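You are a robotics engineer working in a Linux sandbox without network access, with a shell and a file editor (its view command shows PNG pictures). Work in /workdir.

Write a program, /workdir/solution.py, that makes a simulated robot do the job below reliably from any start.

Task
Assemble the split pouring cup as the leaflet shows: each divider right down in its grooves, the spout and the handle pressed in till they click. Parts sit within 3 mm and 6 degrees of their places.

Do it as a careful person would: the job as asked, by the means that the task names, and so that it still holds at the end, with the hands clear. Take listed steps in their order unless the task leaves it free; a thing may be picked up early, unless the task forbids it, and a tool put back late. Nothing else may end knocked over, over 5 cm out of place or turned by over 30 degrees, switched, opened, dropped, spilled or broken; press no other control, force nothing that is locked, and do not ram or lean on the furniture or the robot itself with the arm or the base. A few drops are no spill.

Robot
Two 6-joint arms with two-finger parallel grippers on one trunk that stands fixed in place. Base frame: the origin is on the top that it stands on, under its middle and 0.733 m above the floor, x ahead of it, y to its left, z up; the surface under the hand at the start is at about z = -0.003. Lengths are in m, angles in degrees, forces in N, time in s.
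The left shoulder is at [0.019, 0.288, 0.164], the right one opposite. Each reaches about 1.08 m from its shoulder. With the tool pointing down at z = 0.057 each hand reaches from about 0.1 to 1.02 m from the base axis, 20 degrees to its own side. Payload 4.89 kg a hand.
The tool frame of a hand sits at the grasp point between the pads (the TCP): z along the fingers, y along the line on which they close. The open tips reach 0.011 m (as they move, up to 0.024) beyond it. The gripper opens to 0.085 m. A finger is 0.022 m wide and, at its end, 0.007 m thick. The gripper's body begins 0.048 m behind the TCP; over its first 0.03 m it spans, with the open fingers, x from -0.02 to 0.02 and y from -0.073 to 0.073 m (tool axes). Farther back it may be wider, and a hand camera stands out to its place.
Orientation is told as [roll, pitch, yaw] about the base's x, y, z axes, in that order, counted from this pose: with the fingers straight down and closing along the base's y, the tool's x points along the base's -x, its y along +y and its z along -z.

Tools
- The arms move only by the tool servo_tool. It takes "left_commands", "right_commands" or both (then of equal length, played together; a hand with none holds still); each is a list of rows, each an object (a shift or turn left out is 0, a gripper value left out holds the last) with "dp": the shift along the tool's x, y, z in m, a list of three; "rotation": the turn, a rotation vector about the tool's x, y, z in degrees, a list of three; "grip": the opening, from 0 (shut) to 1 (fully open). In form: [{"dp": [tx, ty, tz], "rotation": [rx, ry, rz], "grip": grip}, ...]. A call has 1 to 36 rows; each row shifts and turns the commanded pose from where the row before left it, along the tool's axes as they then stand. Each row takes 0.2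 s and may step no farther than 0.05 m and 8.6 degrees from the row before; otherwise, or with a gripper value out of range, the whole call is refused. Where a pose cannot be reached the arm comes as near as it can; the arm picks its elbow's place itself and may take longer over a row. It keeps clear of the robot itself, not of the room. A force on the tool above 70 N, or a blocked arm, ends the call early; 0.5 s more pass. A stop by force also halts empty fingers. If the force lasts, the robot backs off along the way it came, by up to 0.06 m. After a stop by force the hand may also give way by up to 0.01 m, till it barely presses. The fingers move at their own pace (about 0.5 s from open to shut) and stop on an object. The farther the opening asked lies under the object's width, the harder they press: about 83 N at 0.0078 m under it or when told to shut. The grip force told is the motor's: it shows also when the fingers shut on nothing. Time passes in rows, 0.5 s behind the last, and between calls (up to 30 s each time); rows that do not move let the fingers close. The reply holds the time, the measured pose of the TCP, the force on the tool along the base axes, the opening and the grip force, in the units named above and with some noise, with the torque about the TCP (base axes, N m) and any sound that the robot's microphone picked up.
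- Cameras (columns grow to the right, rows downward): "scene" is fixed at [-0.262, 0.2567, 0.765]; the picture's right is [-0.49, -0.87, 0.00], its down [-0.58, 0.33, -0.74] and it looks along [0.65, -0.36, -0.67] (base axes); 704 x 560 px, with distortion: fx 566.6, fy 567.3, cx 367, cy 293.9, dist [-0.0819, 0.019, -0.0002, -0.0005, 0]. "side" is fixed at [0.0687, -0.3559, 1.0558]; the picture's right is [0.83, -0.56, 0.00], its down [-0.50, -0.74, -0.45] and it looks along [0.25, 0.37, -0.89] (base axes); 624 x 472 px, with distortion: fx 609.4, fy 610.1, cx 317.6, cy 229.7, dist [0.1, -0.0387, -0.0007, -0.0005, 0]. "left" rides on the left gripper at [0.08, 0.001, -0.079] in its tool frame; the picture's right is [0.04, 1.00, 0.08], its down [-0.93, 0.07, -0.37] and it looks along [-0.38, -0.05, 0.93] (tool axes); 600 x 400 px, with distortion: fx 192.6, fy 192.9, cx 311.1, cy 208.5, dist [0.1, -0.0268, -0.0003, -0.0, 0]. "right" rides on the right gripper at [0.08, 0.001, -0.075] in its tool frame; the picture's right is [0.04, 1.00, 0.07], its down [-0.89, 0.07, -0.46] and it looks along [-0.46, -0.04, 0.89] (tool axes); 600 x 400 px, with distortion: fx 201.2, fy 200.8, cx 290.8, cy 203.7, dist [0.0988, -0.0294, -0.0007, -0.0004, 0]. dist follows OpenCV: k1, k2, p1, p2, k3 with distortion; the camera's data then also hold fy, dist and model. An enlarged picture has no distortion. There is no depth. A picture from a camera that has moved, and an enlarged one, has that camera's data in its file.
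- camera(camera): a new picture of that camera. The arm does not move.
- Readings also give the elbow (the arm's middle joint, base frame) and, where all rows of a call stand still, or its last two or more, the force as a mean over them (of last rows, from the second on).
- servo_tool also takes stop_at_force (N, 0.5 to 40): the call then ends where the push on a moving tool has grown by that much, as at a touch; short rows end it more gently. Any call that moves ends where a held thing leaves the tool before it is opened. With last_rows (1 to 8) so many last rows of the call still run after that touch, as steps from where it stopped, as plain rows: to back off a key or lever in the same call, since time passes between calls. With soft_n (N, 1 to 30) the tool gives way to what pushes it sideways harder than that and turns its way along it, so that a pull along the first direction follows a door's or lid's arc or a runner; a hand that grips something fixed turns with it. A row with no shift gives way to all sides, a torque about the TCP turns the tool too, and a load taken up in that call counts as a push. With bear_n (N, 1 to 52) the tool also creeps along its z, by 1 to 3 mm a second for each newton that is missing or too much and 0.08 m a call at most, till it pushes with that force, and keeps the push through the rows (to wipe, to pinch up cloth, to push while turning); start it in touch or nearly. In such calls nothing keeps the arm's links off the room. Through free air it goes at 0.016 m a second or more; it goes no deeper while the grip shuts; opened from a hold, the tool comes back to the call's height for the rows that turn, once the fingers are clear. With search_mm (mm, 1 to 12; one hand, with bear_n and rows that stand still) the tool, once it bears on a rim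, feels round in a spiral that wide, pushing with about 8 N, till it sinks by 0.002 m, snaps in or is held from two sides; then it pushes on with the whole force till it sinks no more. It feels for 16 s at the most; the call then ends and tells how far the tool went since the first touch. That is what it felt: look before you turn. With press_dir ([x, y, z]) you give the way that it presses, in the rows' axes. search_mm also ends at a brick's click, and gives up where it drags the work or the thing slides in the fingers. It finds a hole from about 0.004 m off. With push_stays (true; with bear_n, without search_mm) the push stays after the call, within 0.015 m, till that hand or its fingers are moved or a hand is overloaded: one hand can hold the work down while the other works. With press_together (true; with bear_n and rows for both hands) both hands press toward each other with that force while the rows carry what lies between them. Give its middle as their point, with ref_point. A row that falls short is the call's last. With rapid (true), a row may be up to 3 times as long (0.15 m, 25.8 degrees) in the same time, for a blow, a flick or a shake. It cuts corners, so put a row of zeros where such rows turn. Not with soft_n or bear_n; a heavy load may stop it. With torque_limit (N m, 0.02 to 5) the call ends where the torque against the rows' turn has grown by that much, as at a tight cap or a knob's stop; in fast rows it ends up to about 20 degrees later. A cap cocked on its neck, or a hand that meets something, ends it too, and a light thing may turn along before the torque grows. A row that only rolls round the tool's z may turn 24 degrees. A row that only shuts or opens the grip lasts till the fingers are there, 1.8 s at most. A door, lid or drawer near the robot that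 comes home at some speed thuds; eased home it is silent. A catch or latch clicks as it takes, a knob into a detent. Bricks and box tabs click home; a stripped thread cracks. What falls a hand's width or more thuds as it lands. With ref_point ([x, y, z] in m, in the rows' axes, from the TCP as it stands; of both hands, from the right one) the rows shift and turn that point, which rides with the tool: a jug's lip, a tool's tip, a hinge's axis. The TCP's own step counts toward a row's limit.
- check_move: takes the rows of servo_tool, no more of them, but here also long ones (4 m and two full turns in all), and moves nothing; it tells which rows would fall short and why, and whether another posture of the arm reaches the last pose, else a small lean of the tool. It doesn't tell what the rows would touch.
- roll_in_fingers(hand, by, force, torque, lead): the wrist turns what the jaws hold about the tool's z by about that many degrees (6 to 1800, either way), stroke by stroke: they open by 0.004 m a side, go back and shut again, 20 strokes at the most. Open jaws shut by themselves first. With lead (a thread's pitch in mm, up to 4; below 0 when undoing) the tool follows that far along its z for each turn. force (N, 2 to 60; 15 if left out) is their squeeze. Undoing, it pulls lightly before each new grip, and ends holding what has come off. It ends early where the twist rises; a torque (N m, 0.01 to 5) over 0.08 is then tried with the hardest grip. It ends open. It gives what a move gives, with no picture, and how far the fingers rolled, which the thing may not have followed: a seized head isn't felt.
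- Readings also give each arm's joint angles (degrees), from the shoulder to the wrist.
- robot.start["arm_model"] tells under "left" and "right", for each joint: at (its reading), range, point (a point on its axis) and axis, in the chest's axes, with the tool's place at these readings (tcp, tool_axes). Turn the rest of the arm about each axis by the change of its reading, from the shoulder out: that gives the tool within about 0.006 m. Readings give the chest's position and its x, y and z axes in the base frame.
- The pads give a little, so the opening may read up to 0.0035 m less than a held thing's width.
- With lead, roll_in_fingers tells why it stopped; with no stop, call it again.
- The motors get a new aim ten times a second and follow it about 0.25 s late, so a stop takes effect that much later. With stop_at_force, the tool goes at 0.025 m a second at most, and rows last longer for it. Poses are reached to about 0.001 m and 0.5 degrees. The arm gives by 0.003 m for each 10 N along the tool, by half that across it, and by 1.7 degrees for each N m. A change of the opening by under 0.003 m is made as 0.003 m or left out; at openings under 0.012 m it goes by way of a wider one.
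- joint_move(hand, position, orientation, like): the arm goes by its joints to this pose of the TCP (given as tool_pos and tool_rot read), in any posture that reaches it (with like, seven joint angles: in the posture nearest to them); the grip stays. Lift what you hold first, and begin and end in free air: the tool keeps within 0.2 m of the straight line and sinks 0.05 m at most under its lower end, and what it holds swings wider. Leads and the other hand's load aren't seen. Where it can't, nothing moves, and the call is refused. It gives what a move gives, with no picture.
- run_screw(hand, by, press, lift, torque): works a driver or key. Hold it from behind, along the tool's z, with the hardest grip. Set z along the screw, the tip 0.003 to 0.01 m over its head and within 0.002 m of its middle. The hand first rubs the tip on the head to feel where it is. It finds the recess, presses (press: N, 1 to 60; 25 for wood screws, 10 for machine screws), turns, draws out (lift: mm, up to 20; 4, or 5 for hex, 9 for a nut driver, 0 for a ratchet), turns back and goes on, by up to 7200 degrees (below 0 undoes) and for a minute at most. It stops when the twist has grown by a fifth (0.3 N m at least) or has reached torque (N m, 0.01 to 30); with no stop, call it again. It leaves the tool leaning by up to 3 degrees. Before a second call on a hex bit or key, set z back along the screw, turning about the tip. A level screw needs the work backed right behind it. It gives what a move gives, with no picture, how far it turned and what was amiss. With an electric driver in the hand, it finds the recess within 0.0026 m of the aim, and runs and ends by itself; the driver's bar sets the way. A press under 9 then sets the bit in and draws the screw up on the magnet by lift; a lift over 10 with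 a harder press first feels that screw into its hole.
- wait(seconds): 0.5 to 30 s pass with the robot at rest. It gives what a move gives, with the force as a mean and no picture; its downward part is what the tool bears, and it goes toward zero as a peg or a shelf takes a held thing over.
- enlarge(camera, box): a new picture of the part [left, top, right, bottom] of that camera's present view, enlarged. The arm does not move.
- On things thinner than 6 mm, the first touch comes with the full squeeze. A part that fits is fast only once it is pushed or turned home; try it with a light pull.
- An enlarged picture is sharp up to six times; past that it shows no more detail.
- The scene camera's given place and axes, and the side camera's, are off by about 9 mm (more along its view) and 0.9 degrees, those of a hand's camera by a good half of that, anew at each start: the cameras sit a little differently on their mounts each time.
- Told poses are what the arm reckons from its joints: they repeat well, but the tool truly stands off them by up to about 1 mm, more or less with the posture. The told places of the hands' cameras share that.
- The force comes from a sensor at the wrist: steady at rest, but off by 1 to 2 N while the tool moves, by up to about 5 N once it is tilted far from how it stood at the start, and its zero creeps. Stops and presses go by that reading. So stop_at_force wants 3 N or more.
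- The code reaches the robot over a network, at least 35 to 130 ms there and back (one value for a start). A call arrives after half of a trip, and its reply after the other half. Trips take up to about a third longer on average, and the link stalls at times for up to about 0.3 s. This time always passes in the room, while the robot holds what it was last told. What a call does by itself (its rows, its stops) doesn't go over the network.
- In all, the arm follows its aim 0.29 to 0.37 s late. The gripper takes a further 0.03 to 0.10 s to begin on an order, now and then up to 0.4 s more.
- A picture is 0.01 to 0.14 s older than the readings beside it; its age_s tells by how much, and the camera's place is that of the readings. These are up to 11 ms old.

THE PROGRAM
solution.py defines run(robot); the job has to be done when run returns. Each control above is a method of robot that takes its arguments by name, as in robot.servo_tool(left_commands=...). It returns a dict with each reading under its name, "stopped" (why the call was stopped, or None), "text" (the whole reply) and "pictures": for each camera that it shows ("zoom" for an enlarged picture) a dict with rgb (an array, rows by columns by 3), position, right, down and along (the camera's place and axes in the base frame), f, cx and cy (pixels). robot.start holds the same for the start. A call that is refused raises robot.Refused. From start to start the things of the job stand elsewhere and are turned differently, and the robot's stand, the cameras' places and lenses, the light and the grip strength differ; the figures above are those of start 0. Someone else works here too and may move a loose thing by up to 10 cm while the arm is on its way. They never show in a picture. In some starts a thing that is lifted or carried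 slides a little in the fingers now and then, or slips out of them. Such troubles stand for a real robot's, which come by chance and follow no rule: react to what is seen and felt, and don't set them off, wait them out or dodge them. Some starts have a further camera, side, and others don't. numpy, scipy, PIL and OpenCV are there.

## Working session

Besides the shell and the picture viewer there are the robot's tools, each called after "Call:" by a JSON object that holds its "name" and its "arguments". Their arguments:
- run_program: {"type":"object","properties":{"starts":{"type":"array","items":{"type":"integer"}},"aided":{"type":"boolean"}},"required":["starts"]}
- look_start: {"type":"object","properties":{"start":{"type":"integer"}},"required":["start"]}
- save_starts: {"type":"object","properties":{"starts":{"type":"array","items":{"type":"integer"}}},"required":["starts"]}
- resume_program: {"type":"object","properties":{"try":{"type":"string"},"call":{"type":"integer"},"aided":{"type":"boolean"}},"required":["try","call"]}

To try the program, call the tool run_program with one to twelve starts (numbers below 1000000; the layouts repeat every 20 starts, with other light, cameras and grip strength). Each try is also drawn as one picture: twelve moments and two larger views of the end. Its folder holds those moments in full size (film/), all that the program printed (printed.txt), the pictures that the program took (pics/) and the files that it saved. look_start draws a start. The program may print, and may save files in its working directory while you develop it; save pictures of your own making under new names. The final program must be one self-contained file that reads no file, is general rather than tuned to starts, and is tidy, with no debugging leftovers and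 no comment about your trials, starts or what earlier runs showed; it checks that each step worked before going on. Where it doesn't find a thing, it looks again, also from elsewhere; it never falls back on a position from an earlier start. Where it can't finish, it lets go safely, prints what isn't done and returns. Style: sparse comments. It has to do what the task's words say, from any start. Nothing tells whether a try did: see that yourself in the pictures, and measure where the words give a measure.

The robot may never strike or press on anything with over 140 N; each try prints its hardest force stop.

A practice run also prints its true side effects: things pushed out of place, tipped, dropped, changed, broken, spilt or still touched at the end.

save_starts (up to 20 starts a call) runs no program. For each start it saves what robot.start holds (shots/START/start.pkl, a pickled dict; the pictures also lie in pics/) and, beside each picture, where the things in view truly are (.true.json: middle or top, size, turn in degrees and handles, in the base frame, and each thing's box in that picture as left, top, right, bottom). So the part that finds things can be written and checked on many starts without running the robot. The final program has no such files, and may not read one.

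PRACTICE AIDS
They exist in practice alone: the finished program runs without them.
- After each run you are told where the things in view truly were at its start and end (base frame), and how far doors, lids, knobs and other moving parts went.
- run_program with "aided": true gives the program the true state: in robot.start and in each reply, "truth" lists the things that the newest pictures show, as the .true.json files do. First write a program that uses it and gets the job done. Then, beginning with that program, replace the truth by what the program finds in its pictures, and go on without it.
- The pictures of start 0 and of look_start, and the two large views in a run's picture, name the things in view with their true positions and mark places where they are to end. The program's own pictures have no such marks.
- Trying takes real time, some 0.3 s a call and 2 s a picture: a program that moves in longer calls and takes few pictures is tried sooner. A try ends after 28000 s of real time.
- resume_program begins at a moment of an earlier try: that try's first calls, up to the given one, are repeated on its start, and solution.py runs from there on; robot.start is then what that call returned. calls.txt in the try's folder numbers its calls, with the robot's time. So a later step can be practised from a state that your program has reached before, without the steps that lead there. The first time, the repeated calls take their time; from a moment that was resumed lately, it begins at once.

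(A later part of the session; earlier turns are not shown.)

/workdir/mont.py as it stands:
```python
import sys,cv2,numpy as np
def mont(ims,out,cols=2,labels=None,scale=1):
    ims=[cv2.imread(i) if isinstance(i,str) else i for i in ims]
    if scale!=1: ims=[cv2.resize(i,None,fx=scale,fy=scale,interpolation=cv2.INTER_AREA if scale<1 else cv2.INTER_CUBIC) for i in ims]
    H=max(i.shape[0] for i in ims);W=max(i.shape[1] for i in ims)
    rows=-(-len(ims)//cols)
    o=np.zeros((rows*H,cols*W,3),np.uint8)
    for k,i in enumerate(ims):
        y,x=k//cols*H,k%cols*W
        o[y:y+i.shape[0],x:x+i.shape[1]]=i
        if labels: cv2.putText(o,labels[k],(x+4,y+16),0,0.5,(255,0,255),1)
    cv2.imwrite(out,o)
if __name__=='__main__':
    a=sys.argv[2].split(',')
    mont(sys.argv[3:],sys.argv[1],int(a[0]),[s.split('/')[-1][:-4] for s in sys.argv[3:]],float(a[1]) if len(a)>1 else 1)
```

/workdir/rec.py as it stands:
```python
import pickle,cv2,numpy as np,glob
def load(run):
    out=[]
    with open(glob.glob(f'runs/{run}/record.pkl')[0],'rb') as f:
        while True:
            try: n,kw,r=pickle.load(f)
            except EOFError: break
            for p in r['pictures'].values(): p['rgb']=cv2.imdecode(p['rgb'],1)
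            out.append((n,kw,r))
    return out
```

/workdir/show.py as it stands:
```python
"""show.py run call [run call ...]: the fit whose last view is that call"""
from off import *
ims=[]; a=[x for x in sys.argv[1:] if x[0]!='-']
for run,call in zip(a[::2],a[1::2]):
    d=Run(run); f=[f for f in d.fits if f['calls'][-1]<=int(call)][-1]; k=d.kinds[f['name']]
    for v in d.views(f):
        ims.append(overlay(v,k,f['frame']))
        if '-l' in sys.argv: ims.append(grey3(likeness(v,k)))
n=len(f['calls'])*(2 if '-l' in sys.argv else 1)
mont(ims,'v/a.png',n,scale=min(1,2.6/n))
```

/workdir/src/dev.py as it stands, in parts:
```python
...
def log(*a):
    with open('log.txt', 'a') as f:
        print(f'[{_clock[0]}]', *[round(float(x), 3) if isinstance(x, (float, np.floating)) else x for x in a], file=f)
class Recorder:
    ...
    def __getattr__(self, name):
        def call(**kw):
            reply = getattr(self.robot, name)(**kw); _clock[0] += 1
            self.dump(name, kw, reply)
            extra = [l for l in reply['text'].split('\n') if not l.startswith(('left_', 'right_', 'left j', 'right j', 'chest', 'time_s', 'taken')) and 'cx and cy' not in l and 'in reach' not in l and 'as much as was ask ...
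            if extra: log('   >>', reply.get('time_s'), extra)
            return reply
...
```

```bash
cd /workdir; sed -n '/lumps narrow/,$p' runs/013_start2/log.txt | cut -c1-200 | grep -v askew
```

```text
[172] lumps narrow divider [(9589, 0, -172, 54), (6238, 0, 238, 53), (269, 2, -206, -3), (92, 0, -147, 115), (72, 0, 223, 106)]
[178] find narrow divider right [0.82 0.97] d [   0.1 -169.9   51.5] r [ 1.1 -0.   0.1]
[178] plan 95.437 right True 2.507 0.0 [ 0.    0.   78.19] [ 0.  0. -1.] (-3.928184933999887, array([0., 0., 0.]))
[181] pre narrow divider right 0.8760330578512396 d [   0.1 -169.9   51.5] r [ 1.1 -0.   0.1]
[184] gripped right 2.2 2.507 [0.  1.8 0.5] 80.3
[192] held narrow divider left [0.93 0.99] d [-0.4  0.9 -0.1] r [-0.7  0.  -0.3]
[192] cup moved [-0.33 -0.15 -0.48] -0.103 [0.94 0.94]
[200] held narrow divider left [1.   0.96] d [-0.   0.   0.6] r [0.3 0.2 0. ]
[200] cup moved [-0.1   0.13  0.16] 0.0 [0.94 0.92]
[202] down 0.768 [ 0.4 -0.5  1.4]
[203]   push 2.5 0.0 [-0.2 -1.2  5.8]
[204]   push 5.0 0.0 [-1.  -2.5 13.4]
[206] released 2.2 [0.9 0.1 1.8]
[214] cup moved [0.19 0.62 0.14] -0.638 [0.93 0.9 ]
[214] seated narrow divider left [0. 0.] d [  5.3   0.5 -25.8] r [-0.3  1.8 21.4]
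[214]    crown [  6.7    1.04 -25.81]
[214] lumps narrow divider [(5902, 0, 238, 53), (214, 1, -205, -1), (72, 0, 223, 106)]
[220] find narrow divider left [0.97 0.98] d [  0.  237.   51.2] r [  -0.3    1.8 -179.9]
[220] plan 81.343 left True 2.507 0.0 [ 0.    0.   78.19] [ 0.  0. -1.] (-3.996783350895356, array([ 0.,  0., -0.]))
[223] pre narrow divider left 1.0 d [  0.  237.   51.2] r [  -0.3    1.8 -179.9]
[227] gripped left 2.2 2.507 [-0.3  2.4  0.6] 80.9
[231]    >> 339.3 ['heard: thud']
[235] held narrow divider right [0.99 1.  ] d [0.3 0.5 0.1] r [ 0.9  0.3 -0. ]
[235] cup moved [-0.01  0.01 -0.24] 0.003 [0.94 0.97]
[245] held narrow divider right [1.   0.83] d [-0.  -0.3  1. ] r [ 0.6 -0.2 -0.1]
[245] cup moved [ 0.22 -0.    0.44] -0.0 [0.96 0.93]
[250] down 0.814 [-1.2 -0.6  0.6]
[251]   push 2.5 0.0 [-1.5 -0.1  5.6]
[252]   push 5.0 0.0 [-2.5  0.5 11.9]
[254] released 2.2 [-1.5  0.3  2.6]
[262] cup moved [ 0.04 -0.26 -0.39] 0.112 [0.94 0.96]
[262] seated narrow divider right [0. 0.] d [  5.9  -9.3 -26.1] r [-0.  -0.1 45.5]
[262]    crown [  5.84  -9.31 -26.07]
[262] lumps narrow divider [(269, 2, -206, -3)]
[268] find narrow divider right [0. 0.] d [  11.8 -238.8  -23.2] r [   0.    -0.2 -169. ]
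[268] find narrow divider right [0. 0.] d [ 1716.7 -2204.  -3342.5] r [ 76.1  25.3 -66.6]
[269]    >> 395.0 ['heard: thud']
[277] lumps narrow divider [(1431, 110, -72, 109), (238, 130, 13, 43), (119, 132, -174, 59), (7, 122, 67, 104)]
[283] find narrow divider right [0.07 0.3 ] d [101.4 -78.7 128.1] r [  3.2 -17.3  93.3]
[283] find narrow divider right [0.06 0.29] d [101.2 -77.6 128.6] r [  4.8 -18.7  93.3]
[289] find narrow divider left [0.96 1.  ] d [159.1  23.6  14.6] r [-50.7  93.1  91.9]
[289] find narrow divider left [0.58 0.72] d [160.4  23.4  15.6] r [-54.9  89.9  87. ]
[289] LOST the narrow divider can't be gripped where it lies
```

View /workdir/runs/013_start2/film.png

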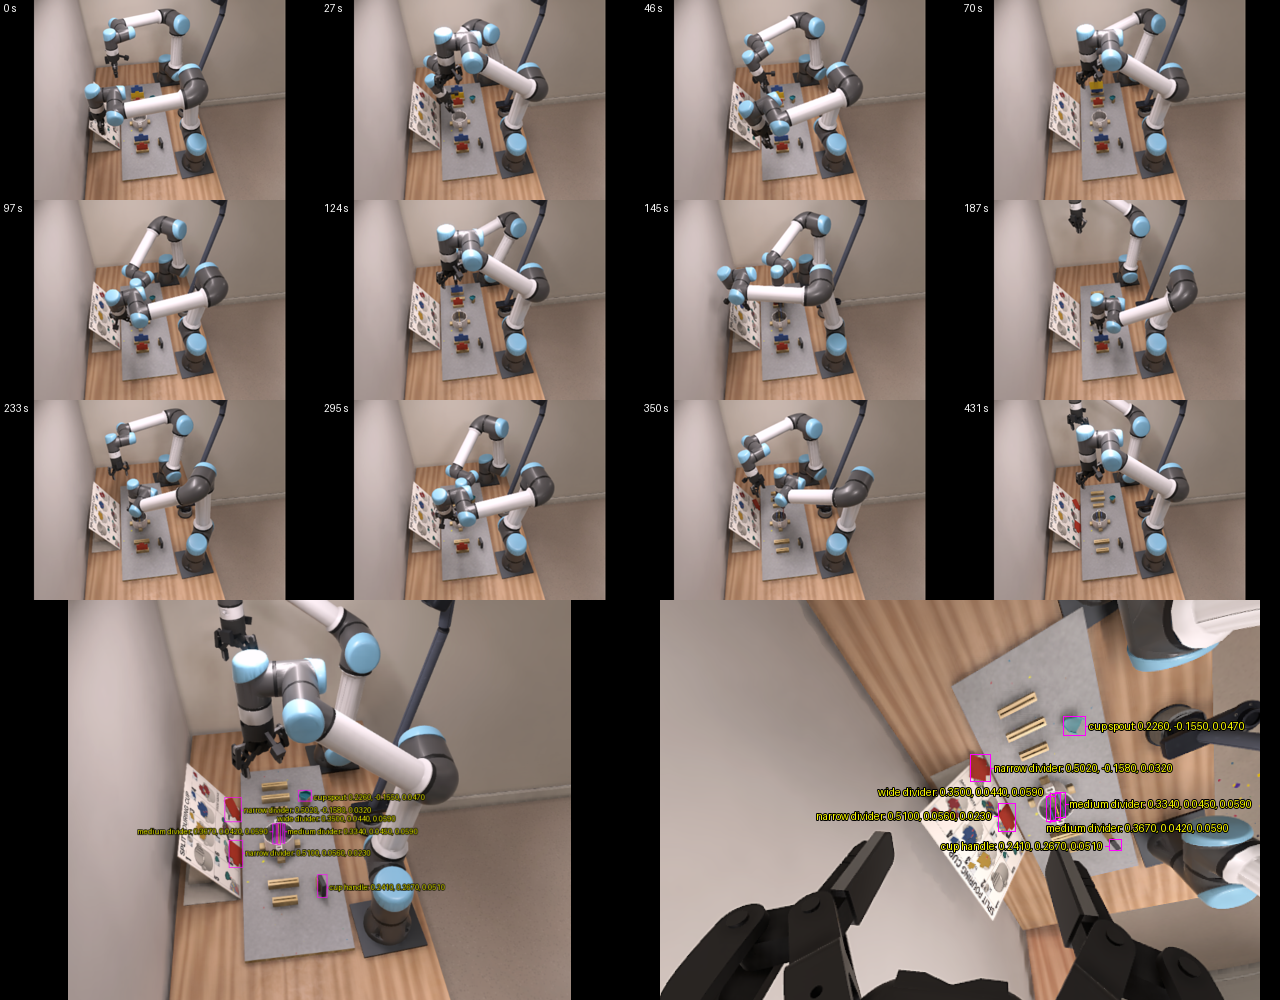

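```bash
cd /workdir && grep -h released runs/013_start2/log.txt; python3 - <<'EOF'
from rec import load
R=load('013_start2')
for i in list(range(204,211))+list(range(253,259)):
    n,k,r=R[i]
    h='right' if i<230 else 'left'
    print(i,[round(85*x['grip'],1) for c in k.values() if isinstance(c,list) for x in c if 'grip' in x],r.get('time_s'),r.get(h+'_gripper_width'),r.get(h+'_grasp_force'),r.get(h+'_force'),r.get(h+'_tool_pos'))
EOF
```

```text
[73] released 5.9 [0.4 0.  0.6]
[115] released 5.2 [0.3 0.4 0.1]
[164] released 5.6 [-0.2  0.5 -0.2]
[206] released 2.2 [0.9 0.1 1.8]
[254] released 2.2 [-1.5  0.3  2.6]
204 [] 297.6 0.0022 80.4 [-1.0, -2.5, 13.4] [0.3176, 0.0462, 0.1139]
205 [] 298.7 0.0022 80.0 [0.2, -0.6, 1.2] [0.3175, 0.0463, 0.1139]
206 [5.7] 300.0 0.0022 3.7 [0.9, 0.1, 1.8] [0.3175, 0.0462, 0.1147]
207 [] 301.7 0.0022 3.7 [0.5, 0.5, -0.1] [0.3172, 0.046, 0.1247]
208 [6.2] 303.6 0.0022 3.5 [-0.1, -0.1, -0.8] [0.3175, 0.0462, 0.145]
209 [] 305.1 0.0022 3.1 [-0.3, -0.2, -0.8] [0.3174, 0.0457, 0.2347]
210 [85.0] 306.7 0.0022 3.0 [-0.2, -0.2, -0.8] [0.3174, 0.0458, 0.2346]
253 [] 369.3 0.0022 81.1 [-1.3, 0.2, 1.0] [0.3173, 0.0457, 0.1139]
254 [5.7] 370.6 0.0022 3.6 [-1.5, 0.3, 2.6] [0.3174, 0.0459, 0.1148]
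255 [] 372.3 0.0022 3.5 [-1.1, 0.1, -0.8] [0.3177, 0.0457, 0.1245]
256 [6.2] 374.0 0.0022 4.0 [-1.1, 0.4, -0.5] [0.3183, 0.0457, 0.1441]
257 [] 375.4 0.0022 3.4 [-0.3, 0.2, -0.5] [0.3186, 0.0456, 0.2339]
258 [85.0] 376.9 0.0022 3.5 [-0.5, 0.4, -0.7] [0.3186, 0.0456, 0.2339]
```

```bash
cd /workdir && sed -n '/left the tool/,$p' runs/013_start3/log.txt | head -12 | cut -c1-200; echo; head -42 runs/013_start35/log.txt | cut -c1-220 | grep -v askew
```

```text
[235]    >> 344.1 ['heard: thud', 'stopped in row 8 (right hand): the held thing left the tool; the commanded pose is now the measured one']
[235] TROUBLE stopped in row 8 (right hand): the held thing left the tool; the commanded pose is now the measured one
[246] cup moved [ 0.26 -0.05 -0.26] -0.059 [0.94 0.96]
[246] seated narrow divider left [0. 0.] d [-10.4  33.5 -26. ] r [ 0.  -0.1  0.2]
[246]    crown [-10.42  33.46 -25.97]
[255] lumps narrow divider [(29568, 17, -106, 25), (3420, 17, -42, 96), (1079, 11, -145, 100), (73, 12, -67, 122)]
[261] find narrow divider right [0.05 0.85] d [ 23.4 -93.2  -3. ] r [-39.5  57.7 123.1]
[261] find narrow divider right [0.7  0.96] d [  14.8 -100.1   11.7] r [   0.2 -111.3 -141.1]
[261] plan 320.768 right False 65.694 38.2 [ 0.   -1.13 54.17] [ 0.   -0.94 -0.34] (86.17302080286225, array([ 0.08,  6.56, -0.  ]))
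[264] pre narrow divider right 1.0 d [  14.8 -100.1   11.7] r [   0.2 -111.3 -141.1]
[267] gripped right 65.7 65.694 [-0.4 -0.2  0.2] 23.9
[269] meeting 125.343 (86.08394376047605, array([ -0.14, -35.08,  -0.  ])) (-4.135417112989103, array([-35.08,   0.  ,  -0.  ]))

[29] cup [305.05  76.23  82.88] -13.442 1.018 0.924 10 [-0.03  0.11  0.09]
[38] lumps wide divider [(22840, 0, -230, 53), (6407, -1, -299, 7), (3552, 54, -426, 63), (2233, -7, -165, 10), (1844, -119, 199, 23)]
[44] find wide divider left [0.98 0.86] d [  -0.2 -233.4   49.9] r [ 1.3 -0.  -0. ]
[44] plan 105.456 left True 2.443 0.0 [ 0.    0.   75.98] [ 0.  0. -1.] (-13.477941438971214, array([ 0.,  0., -0.]))
[47] pre wide divider left 0.9328358208955224 d [  -0.2 -233.4   49.9] r [ 1.3 -0.  -0. ]
[50] gripped left 2.5 2.443 [0.4 0.3 0.2] 59.5
[53]    >> 76.8 ['stopped in row 12 (left hand): the held thing left the tool; the commanded pose is now the measured one']
[53] TROUBLE stopped in row 12 (left hand): the held thing left the tool; the commanded pose is now the measured one
[64] cup moved [-0.27 -0.04 -0.23] 0.142 [0.64 0.66]
[64] seated wide divider right [0.08 0.13] d [ 9.1 12.1  2.3] r [11.4 -7.  -8. ]
[64]    crown [2.93 3.49 1.05]
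[73] lumps wide divider [(1516279, 20, -2, 64), (1343, 15, -434, 61), (347, -10, -238, 25), (258, 123, -283, 90), (17, 124, -389, 119)]
[79] find wide divider left [0.97 0.73] d [20.   2.9 78.5] r [ 36.5 105.6 104.9]
[79] find wide divider left [0.97 0.73] d [20.   2.9 78.5] r [ 36.5 105.6 104.9]
[80] plan 205.669 right False 73.489 23.2 [-30.54  -1.2   36.74] [ 0. -1.  0.] (-51.66625557920236, array([ 0.,  0., -0.]))
[83] pre wide divider right 1.0 d [20.   2.9 78.5] r [ 36.5 105.6 104.9]
[88] ground True 3.767 4.668
[90]    >> 135.6 ['stopped in row 3 (right hand): the held thing left the tool; the commanded pose is now the measured one']
[90] gripped right 70.3 73.489 [ 1.3 -0.1  3. ] 0.1
[92] meeting 120.725 (-13.476095013904114, array([44.82,  0.03,  0.  ])) (-13.444845470304244, array([-44.82,  -0.  ,   0.  ]))
[99] meet wide divider left [0.   0.02 0.25] d [  0.1 -66.6  25.6] r [-0.3 40.1 92.9]
[99] TROUBLE the wide divider isn't seen in the hand
[105] SHORT 5.675
[111] cup moved [0.7  0.56 0.28] 0.244 [0.61 0.61]
[111] seated wide divider left [0.08 0.09] d [1.8 3.6 3.4] r [-2.2 -3.9 -0.1]
[111]    crown [-1.32  5.37  3.26]
[120] lumps wide divider [(1449653, 17, -6, 65), (215, 5, -439, 23), (7, 131, -298, 116)]
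[126] find wide divider left [0.96 0.74] d [16.5 -0.1 78.7] r [ 37.2 104.9 104.4]
[126] find wide divider left [0.96 0.75] d [16.5 -0.1 78.7] r [ 37.2 104.9 104.4]
[127] plan 205.472 right False 73.489 23.2 [-30.54  -1.2   36.74] [ 0. -1.  0.] (-52.61429686830712, array([0., 0., 0.]))
[130] pre wide divider right 1.0 d [16.5 -0.1 78.7] r [ 37.2 104.9 104.4]
[135] ground True 3.655 4.668
[137]    >> 208.7 ['stopped in row 3 (right hand): the held thing left the tool; the commanded pose is now the measured one']
[137] gripped right 70.3 73.489 [1.4 0.8 3.1] 0.4
[138] SHORT 4.36
[140] meeting 120.792 (-13.226729792127912, array([44.94, -0.17,  0.  ])) (-13.719744824957814, array([-44.94,  -0.22,  -0.  ]))
[147] meet wide divider left [0.   0.06 0.22] d [  3.4 -63.5  25. ] r [ 1.  42.3 93.7]
[147] TROUBLE the wide divider isn't seen in the hand
[158] cup moved [-0.11 -0.33  0.08] -0.093 [0.59 0.58]
[158] seated wide divider left [0.11 0.11] d [ -1.3 -11.5  16. ] r [-32.4  31.7  45.3]
[158]    crown [ 9.93 18.42  3.02]
[167] lumps wide divider [(1433197, 14, -11, 65), (710, 61, 54, -1), (375, 3, -438, 41)]
```

```bash
cd /workdir && sed -n '/269\] meeting/,$p' runs/013_start3/log.txt | head -32 | cut -c1-200 | grep -v askew; python3 show.py 013_start3 276 013_start35 99; cp v/a.png v/b.png; python3 show.py 013_start35 79 013_start3 261; python3 mont.py v/a.png 1 v/b.png v/a.png
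```

```text
[269] meeting 125.343 (86.08394376047605, array([ -0.14, -35.08,  -0.  ])) (-4.135417112989103, array([-35.08,   0.  ,  -0.  ]))
[276] meet narrow divider left [0.95 0.81 0.85] d [ 0.3  4.8 -0.5] r [15.6  0.2  0.4]
[282] gripped left 2.3 2.339 [ 1.5 -0.1 -0.2] 44.9
[292] held narrow divider right [0.97 0.97] d [ 0.5 -0.5  0. ] r [ 0.3  0.2 -0.1]
[292] cup moved [ 2.84 -2.51  3.53] 15.052 [0.12 0.15]
[292] TROUBLE the cup isn't where it was
[420] TROUBLE the cup wasn't found
[431] cup moved [ 2.74 -3.3   3.69] 15.322 [0.18 0.22]
[431] TROUBLE the cup isn't where it was
[485] cup [382.61 -28.23  88.74] -3.438 0.968 0.45 8 [-0.02 -0.37 -0.03]
[510] cup [383.17 -28.28  90.45] -3.421 0.955 0.407 8 [ 0.24 -0.9   0.29]
[535] cup [382.84 -28.28  89.58] -3.43 0.963 0.409 8 [ 0.14 -0.65  0.04]
[557] cup [383.11 -28.19  90.32] -3.281 0.954 0.403 8 [ 0.28 -0.83 -0.02]
[557] TROUBLE the cup wasn't found
[568] cup moved [ 3.6  -2.72  2.76] 15.609 [0.18 0.19]
[568] TROUBLE the cup isn't where it was
[600] cup [382.62 -28.29  88.85] -3.494 0.971 0.439 8 [-0.06 -0.43 -0.17]
[610] SHORT 4.222
[623] cup [382.55 -28.28  88.55] -3.36 0.978 0.446 8 [ 0.03 -0.47 -0.16]
[695] TROUBLE the cup wasn't found
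[701] SHORT 4.677
[707] cup moved [ 0.62 -0.85 -1.06] 12.733 [0.14 0.16]
[707] TROUBLE the cup isn't where it was
[833] cup [382.76 -28.11  88.66] -3.466 0.97 0.446 8 [-0.06 -0.45 -0.15]
[833] TROUBLE the cup wasn't found
[835] SHORT 4.02
[845] cup moved [ 1.33 -1.58 -0.32] 15.307 [0.09 0.2 ]
[845] TROUBLE the cup isn't where it was
[971] TROUBLE the cup wasn't found
[977] SHORT 4.487
[983] cup moved [ 3.33 -2.66  1.06] 15.351 [0.1  0.18]
```

View /workdir/v/a.png

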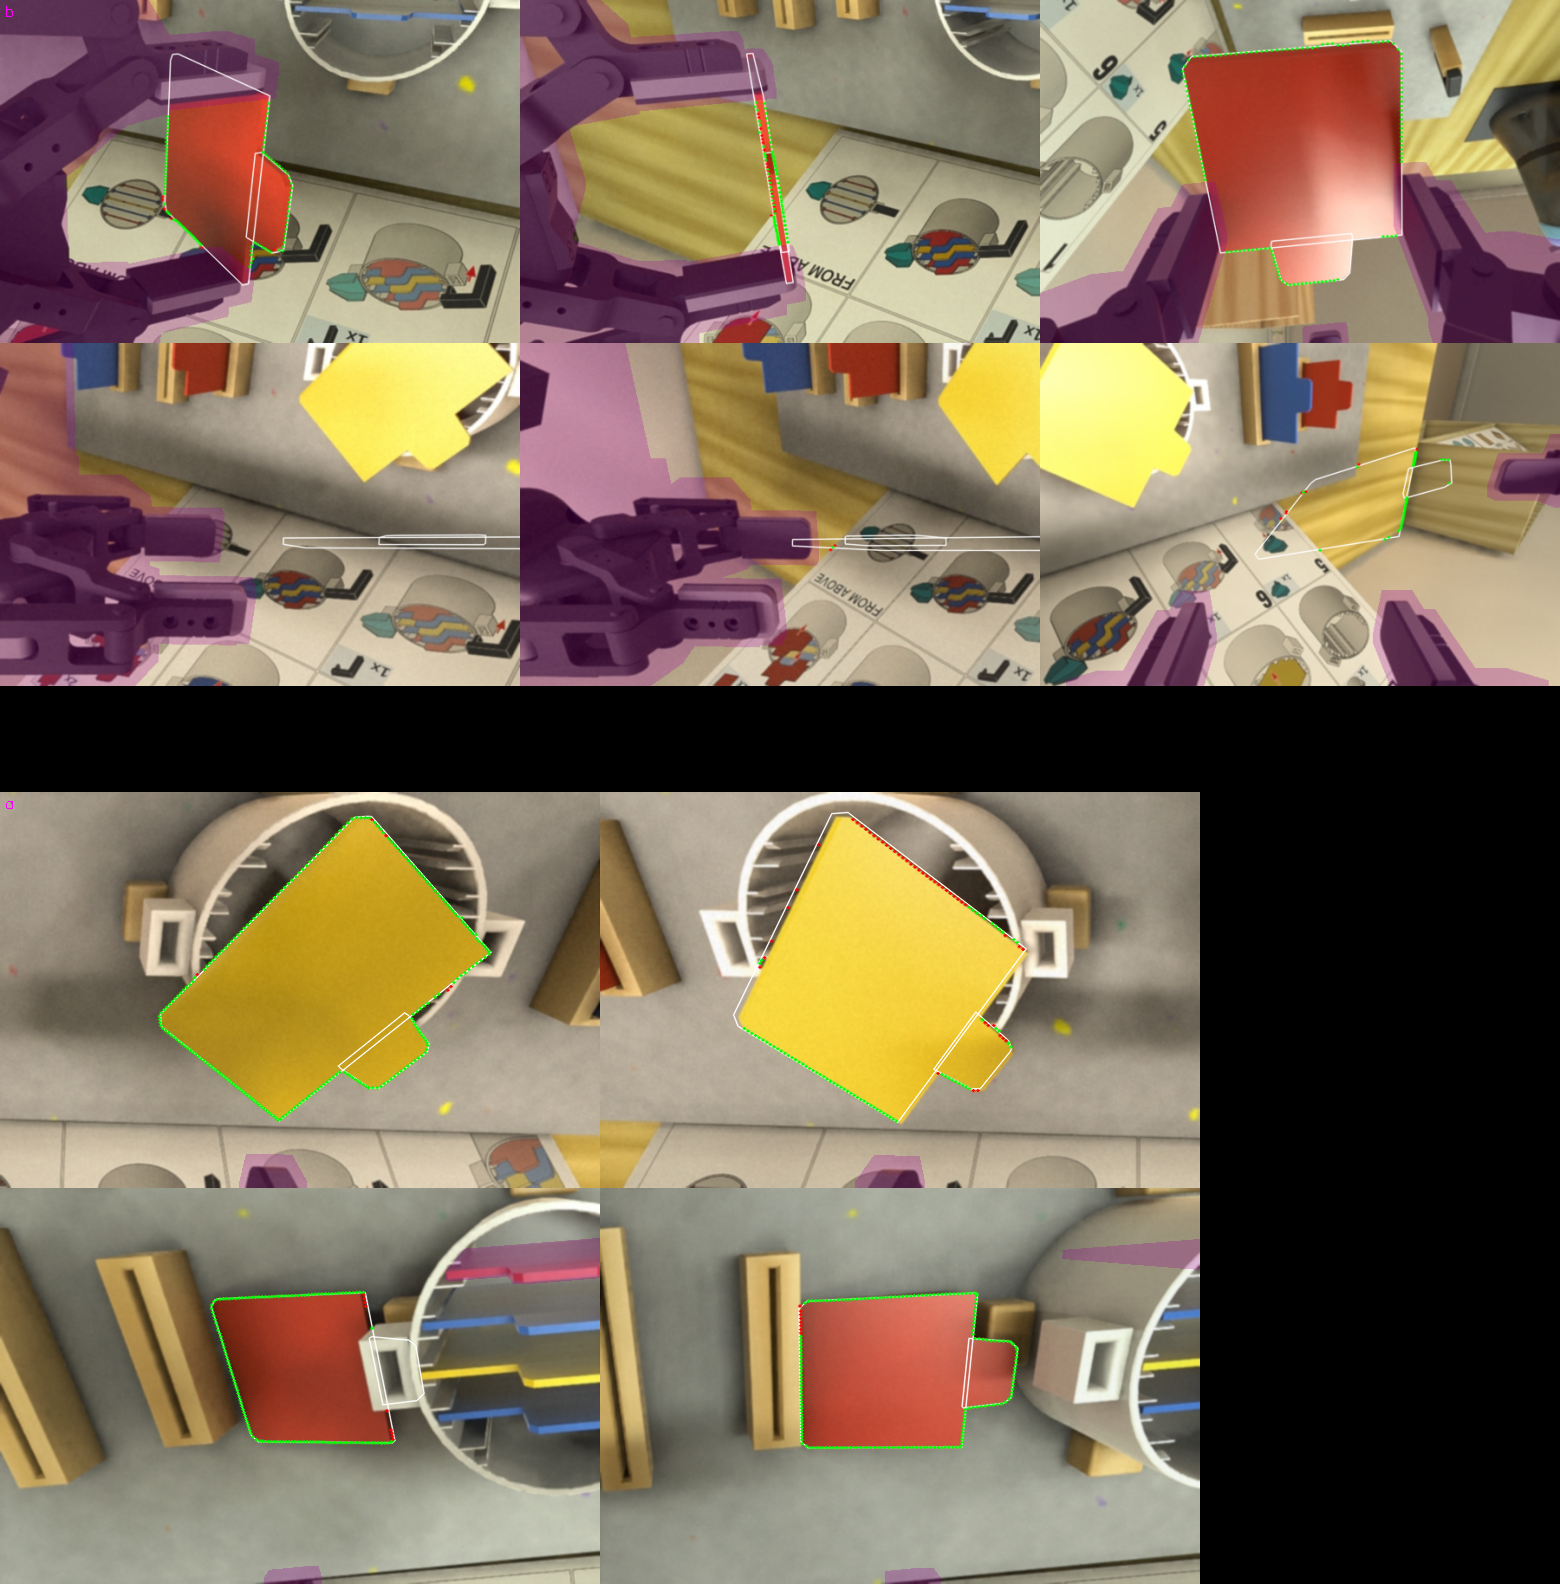

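```bash
cd /workdir && grep -vE "askew|cup moved|crown|seated|lumps|SHORT|meeting" runs/013_start18/log.txt | sed 's/; the commanded pose is now the measured one//; s/(the readings are from after the stop)//' | grep -v "TROUBLE stopped" | cut -c1-170 | head -75
```

```text
[29] cup [330.66  38.03  84.69] -14.0 1.008 0.931 10 [ 0.31  0.06 -0.21]
[44] find wide divider right [0.94 0.99] d [   0.4 -230.8   49.4] r [ 1.3 -0.1  0.1]
[45] plan 114.192 left True 2.419 0.0 [ 0.    0.   75.14] [ 0.  0. -1.] (-13.933083809950858, array([ 0.,  0., -0.]))
[48] pre wide divider left 0.8655913978494624 d [   0.4 -230.8   49.4] r [ 1.3 -0.1  0.1]
[51] gripped left 2.3 2.419 [0.7 2.5 0.3] 37.0
[53]    >> 73.3 ['stopped in row 4 (left hand): the held thing left the tool']
[74] find wide divider right [0.92 0.91] d [  -0.7 -231.5   49.7] r [ 2.8 -0.   0. ]
[75] plan 115.734 left True 2.419 0.0 [ 0.    0.   75.14] [ 0.  0. -1.] (-13.991634146877146, array([0., 0., 0.]))
[78] pre wide divider left 0.9558823529411765 d [  -0.7 -231.5   49.7] r [ 2.8 -0.   0. ]
[82] gripped left 2.3 2.419 [-0.1  3.   0.7] 37.4
[85]    >> 118.5 ['stopped in row 11 (left hand): the held thing left the tool']
[111] find wide divider left [0.75 0.25] d [-102.3 -113.6   13.8] r [86.   1.2 25.7]
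[111] find wide divider left [0.98 1.  ] d [ -89.3 -108.7    2. ] r [  19.6 -115.7 -116.3]
[112] plan 489.496 right False 72.758 23.2 [-30.23  -1.2   36.38] [ 0. -1.  0.] (6.04927791838486, array([ 0.,  0., -0.]))
[115] pre wide divider right 1.0 d [ -89.3 -108.7    2. ] r [  19.6 -115.7 -116.3]
[119]    >> 165.6 ['stops so far: 1, the hardest at 77 N', 'stopped in row 2 (right hand): the force on the tool passed its limit at 77 N ']
[120]    >> 166.9 ['stops so far: 1, the hardest at 77 N']
[121]    >> 168.4 ['stops so far: 1, the hardest at 77 N']
[122]    >> 169.8 ['stops so far: 1, the hardest at 77 N']
[123]    >> 171.5 ['stops so far: 1, the hardest at 77 N']
[124]    >> 172.6 ['stops so far: 1, the hardest at 77 N']
[125]    >> 174.1 ['stops so far: 1, the hardest at 77 N']
[126]    >> 175.2 ['stops so far: 1, the hardest at 77 N']
[127]    >> 178.8 ['stops so far: 1, the hardest at 77 N']
[128]    >> 181.7 ['stops so far: 1, the hardest at 77 N']
[131]    >> 183.5 ['stops so far: 1, the hardest at 77 N']
[134]    >> 185.4 ['stops so far: 1, the hardest at 77 N']
[137]    >> 188.4 ['stops so far: 1, the hardest at 77 N']
[139]    >> 191.0 ['stops so far: 1, the hardest at 77 N']
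[141]    >> 192.8 ['stops so far: 1, the hardest at 77 N']
[142] find wide divider left [0.22 0.16] d [-106.7 -115.7   29.1] r [91.4 15.6 18.1]
[142] find wide divider left [0.92 1.  ] d [ -89.1 -108.7    1.7] r [  19.7 -115.7 -116.5]
[143]    >> 198.6 ['stops so far: 1, the hardest at 77 N']
[143] plan 568.7 right False 72.758 23.2 [-30.23  -1.2   36.38] [ 0. -1.  0.] (5.999438538650963, array([ 0.,  0., -0.]))
[145]    >> 202.6 ['stops so far: 1, the hardest at 77 N']
[146] pre wide divider right 1.0 d [ -89.1 -108.7    1.7] r [  19.7 -115.7 -116.5]
[147]    >> 204.0 ['stops so far: 1, the hardest at 77 N']
[148]    >> 205.1 ['stops so far: 1, the hardest at 77 N']
[149]    >> 206.2 ['stops so far: 1, the hardest at 77 N']
[150]    >> 207.2 ['stops so far: 2, the hardest at 77 N', 'stopped in row 2 (right hand): the force on the tool passed its limit at 75 N ']
[151]    >> 208.6 ['stops so far: 2, the hardest at 77 N']
[152]    >> 210.1 ['stops so far: 2, the hardest at 77 N']
[153]    >> 211.4 ['stops so far: 2, the hardest at 77 N']
[154]    >> 213.1 ['stops so far: 2, the hardest at 77 N']
[155]    >> 214.2 ['stops so far: 2, the hardest at 77 N']
[156]    >> 215.8 ['stops so far: 2, the hardest at 77 N']
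[157]    >> 219.3 ['stops so far: 2, the hardest at 77 N']
[158]    >> 220.4 ['stops so far: 2, the hardest at 77 N']
[159]    >> 223.3 ['stops so far: 2, the hardest at 77 N']
[162]    >> 225.2 ['stops so far: 2, the hardest at 77 N']
[165]    >> 227.1 ['stops so far: 2, the hardest at 77 N']
[168]    >> 230.2 ['stops so far: 2, the hardest at 77 N']
[170]    >> 232.8 ['stops so far: 2, the hardest at 77 N']
[172]    >> 234.6 ['stops so far: 2, the hardest at 77 N']
[173] find wide divider left [0.05 0.27] d [ -85.7 -117.3   12.3] r [-1.2  1.9 19.1]
[173] find wide divider left [0.89 1.  ] d [ -89.2 -108.7    1.7] r [  19.8 -115.8 -116.5]
[173] plan 597.601 left False 72.758 23.2 [30.23 -1.2  36.38] [ 0. -1.  0.] (-173.9891604120847, array([0., 0., 0.]))
[175]    >> 242.5 ['stops so far: 2, the hardest at 77 N']
[176] pre wide divider left 1.0 d [ -89.2 -108.7    1.7] r [  19.8 -115.8 -116.5]
[177]    >> 243.9 ['stops so far: 2, the hardest at 77 N']
[178]    >> 245.1 ['stops so far: 2, the hardest at 77 N']
[179]    >> 246.2 ['stops so far: 2, the hardest at 77 N']
[180]    >> 247.3 ['stops so far: 2, the hardest at 77 N']
[181]    >> 248.5 ['stops so far: 2, the hardest at 77 N']
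[181] ground True -25.417 4.895
[181] TROUBLE the finger tips didn't get down beside the part
[182]    >> 250.3 ['stops so far: 2, the hardest at 77 N']
[183]    >> 251.8 ['stops so far: 2, the hardest at 77 N']
[184]    >> 253.2 ['stops so far: 2, the hardest at 77 N']
[185]    >> 254.7 ['stops so far: 2, the hardest at 77 N']
[186]    >> 256.2 ['stops so far: 2, the hardest at 77 N']
[187]    >> 259.5 ['stops so far: 2, the hardest at 77 N']
[188]    >> 260.6 ['stops so far: 2, the hardest at 77 N']
[189]    >> 261.7 ['stops so far: 2, the hardest at 77 N']
[190]    >> 264.8 ['stops so far: 2, the hardest at 77 N']
```

```bash
cd /workdir && sed -i "s/and 'mean' not in l\]/and 'mean' not in l and 'stops so far' not in l]/" src/dev.py && cat > lg.sh <<'EOF'
#!/bin/bash
# lg.sh RUN [from [to [extra exclude]]]
awk -v a=${2:-0} -v b=${3:-99999} '{n=substr($1,2)+0; if(n>=a&&n<=b) print}' runs/$1/log.txt | grep -vE "askew|crown|\['stops so far[^']*'\]|${4:-zzzz}" | sed 's/; the commanded pose is now the measured one//; s/(the readings are from after the stop)//; s/array//; s/  */ /g; s/ divider//' | grep -v "TROUBLE stopped" | cut -c1-150
EOF
chmod +x lg.sh; ./lg.sh 013_start18 190 500 "cup moved|seated|lumps|SHORT|meeting|pre"; python3 show.py 013_start18 111 013_start18 205
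```

```text
[204] find wide left [0.05 0.26] d [ -90. -114.3 12. ] r [ 5.5 1.7 19.7]
[204] find wide left [0.99 0.99] d [ -92.1 -110.3 2. ] r [ 19.4 -115.9 -116.3]
[204] plan 415.325 left False 72.758 23.2 [30.23 -1.2 36.38] [ 0. -1. 0.] (-174.14973285039878, ([0., 0., 0.]))
[212] ground True -0.247 4.811
[214] gripped left 69.6 72.758 [-0.7 0.4 5. ] 1.9
[217] >> None ['right hand would fall short: row 11, 12 (row 11: the arm would meet the other arm; short by 0.017 m and 0.0 degrees; another posture o
[218] >> None ['right hand would fall short: row 9, 10, 11, 12 (row 9: the arm would meet the other arm; short by 0.017 m and 3.0 degrees; another pos
[219] >> None ['right hand would fall short: row 10, 11 (row 10: the arm would meet the other arm; short by 0.017 m and 0.0 degrees; another posture o
[220] >> None ['right hand would fall short: row 12 (row 12: the arm would meet the other arm; short by 0.031 m and 0.0 degrees; another posture of th
[221] >> None ['left hand would fall short: row 11, 12 (row 11: the arm would meet the other arm; short by 0.006 m and 5.0 degrees; another posture of
[228] meet wide right [0.06 0.12 0.01] d [-1.4 0.3 2.7] r [1.3 2.6 3.3]
[228] TROUBLE the wide isn't seen in the hand
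[254] find wide left [0.05 0.27] d [ -87.5 -123.1 11.8] r [-5.6 1. 19.2]
[254] find wide left [0.7 1. ] d [ -92.2 -110.8 2.3] r [-88.3 -15.2 16.4]
[254] plan 348.532 left False 72.758 23.2 [-30.23 1.2 36.38] [0. 1. 0.] (-173.78815531454637, ([0., 0., 0.]))
[262] ground True 0.164 4.895
[264] gripped left 67.7 72.758 [-1. 0.7 5.9] 3.4
[264] TROUBLE the grip missed
[286] find wide left [0.04 0.28] d [ -84.4 -128.1 11.7] r [-10.9 -0.8 20. ]
[286] find wide left [1. 0.93] d [ -91. -111.8 1.7] r [-88.9 -15.2 17. ]
[286] plan 417.165 left False 72.758 23.2 [-30.23 1.2 36.38] [0. 1. 0.] (-173.5170641673404, ([0., 0., 0.]))
[294] ground True -1.036 4.895
[296] >> 416.3 ['stops so far: 2, the hardest at 77 N', 'stopped in row 3 (left hand): the held thing left the tool']
[296] gripped left 68.6 72.758 [-0.6 0.5 0.4] 0.1
[296] TROUBLE the grip missed
[319] find wide left [0.04 0.29] d [ -78.8 -140. 13.4] r [-16.1 -2.5 20.7]
[319] find wide left [0.97 0.9 ] d [ -87.2 -119.8 2. ] r [ 19.8 -115.4 -115.4]
[319] plan 362.909 left False 72.758 23.2 [30.23 -1.2 36.38] [ 0. -1. 0.] (-173.1972177655473, ([0., 0., 0.]))
[325] ground True -0.103 4.811
[327] gripped left 69.6 72.758 [-1. 0.8 5.6] 2.4
[330] >> None ['right hand would fall short: row 11, 12 (row 11: the arm would meet the other arm; short by 0.023 m and 0.0 degrees; another posture o
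[331] >> None ['right hand would fall short: row 10, 11 (row 10: the arm would meet the other arm; short by 0.018 m and 0.0 degrees; another posture o
[332] >> None ['left hand would fall short: row 9, 10 (row 9: the arm would meet the other arm; short by 0.008 m and 5.0 degrees; another posture of t
[333] >> None ['right hand would fall short: row 11, 12 (row 11: the arm would meet the other arm; short by 0.015 m and 0.0 degrees; another posture o
[334] >> None ['left hand would fall short: row 11, 12 (row 11: the arm would meet the other arm; short by 0.003 m and 2.0 degrees; another posture of
[341] meet wide right [0.04 0.15 0.04] d [-2.6 1.5 0.3] r [ 1.1 -2.1 0.5]
[341] TROUBLE the wide isn't seen in the hand
[367] find wide left [0.17 0.39] d [-105.7 -130.6 21.1] r [83.5 11.9 29.9]
[367] find wide left [0.73 1. ] d [ -87.5 -120. 2.2] r [ 20.7 -115. -116.5]
[367] plan 367.125 left False 72.758 23.2 [30.23 -1.2 36.38] [ 0. -1. 0.] (-173.20748393709115, ([0., 0., 0.]))
[374] >> 524.6 ['stops so far: 3, the hardest at 77 N', 'stopped in row 2 (left hand): the force on the tool passed its limit at 75 N ']
[397] find wide left [0.62 0.04] d [ -95.8 -129.2 6. ] r [ 75.6 -19.5 43.8]
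[397] find wide left [0.91 1. ] d [ -87.5 -119.7 2.2] r [ 20.2 -115. -115.9]
[397] plan 454.769 left False 72.758 23.2 [30.23 -1.2 36.38] [ 0. -1. 0.] (-173.0894414572291, ([0., 0., 0.]))
[405] ground True -22.23 4.811
[405] TROUBLE the finger tips didn't get down beside the part
[429] find wide left [0.03 0.27] d [ -85.4 -123.3 13.8] r [ 7.3 2.9 20. ]
[429] find wide left [0.95 1. ] d [ -87.4 -119.9 1.6] r [ 20.5 -115.4 -115.9]
[429] plan 549.714 left False 72.758 23.2 [30.23 -1.2 36.38] [ 0. -1. 0.] (-173.19247311806402, ([0., 0., 0.]))
[437] ground True -15.909 4.811
[437] TROUBLE the finger tips didn't get down beside the part
[437] LOST the wide didn't stay in its place
```

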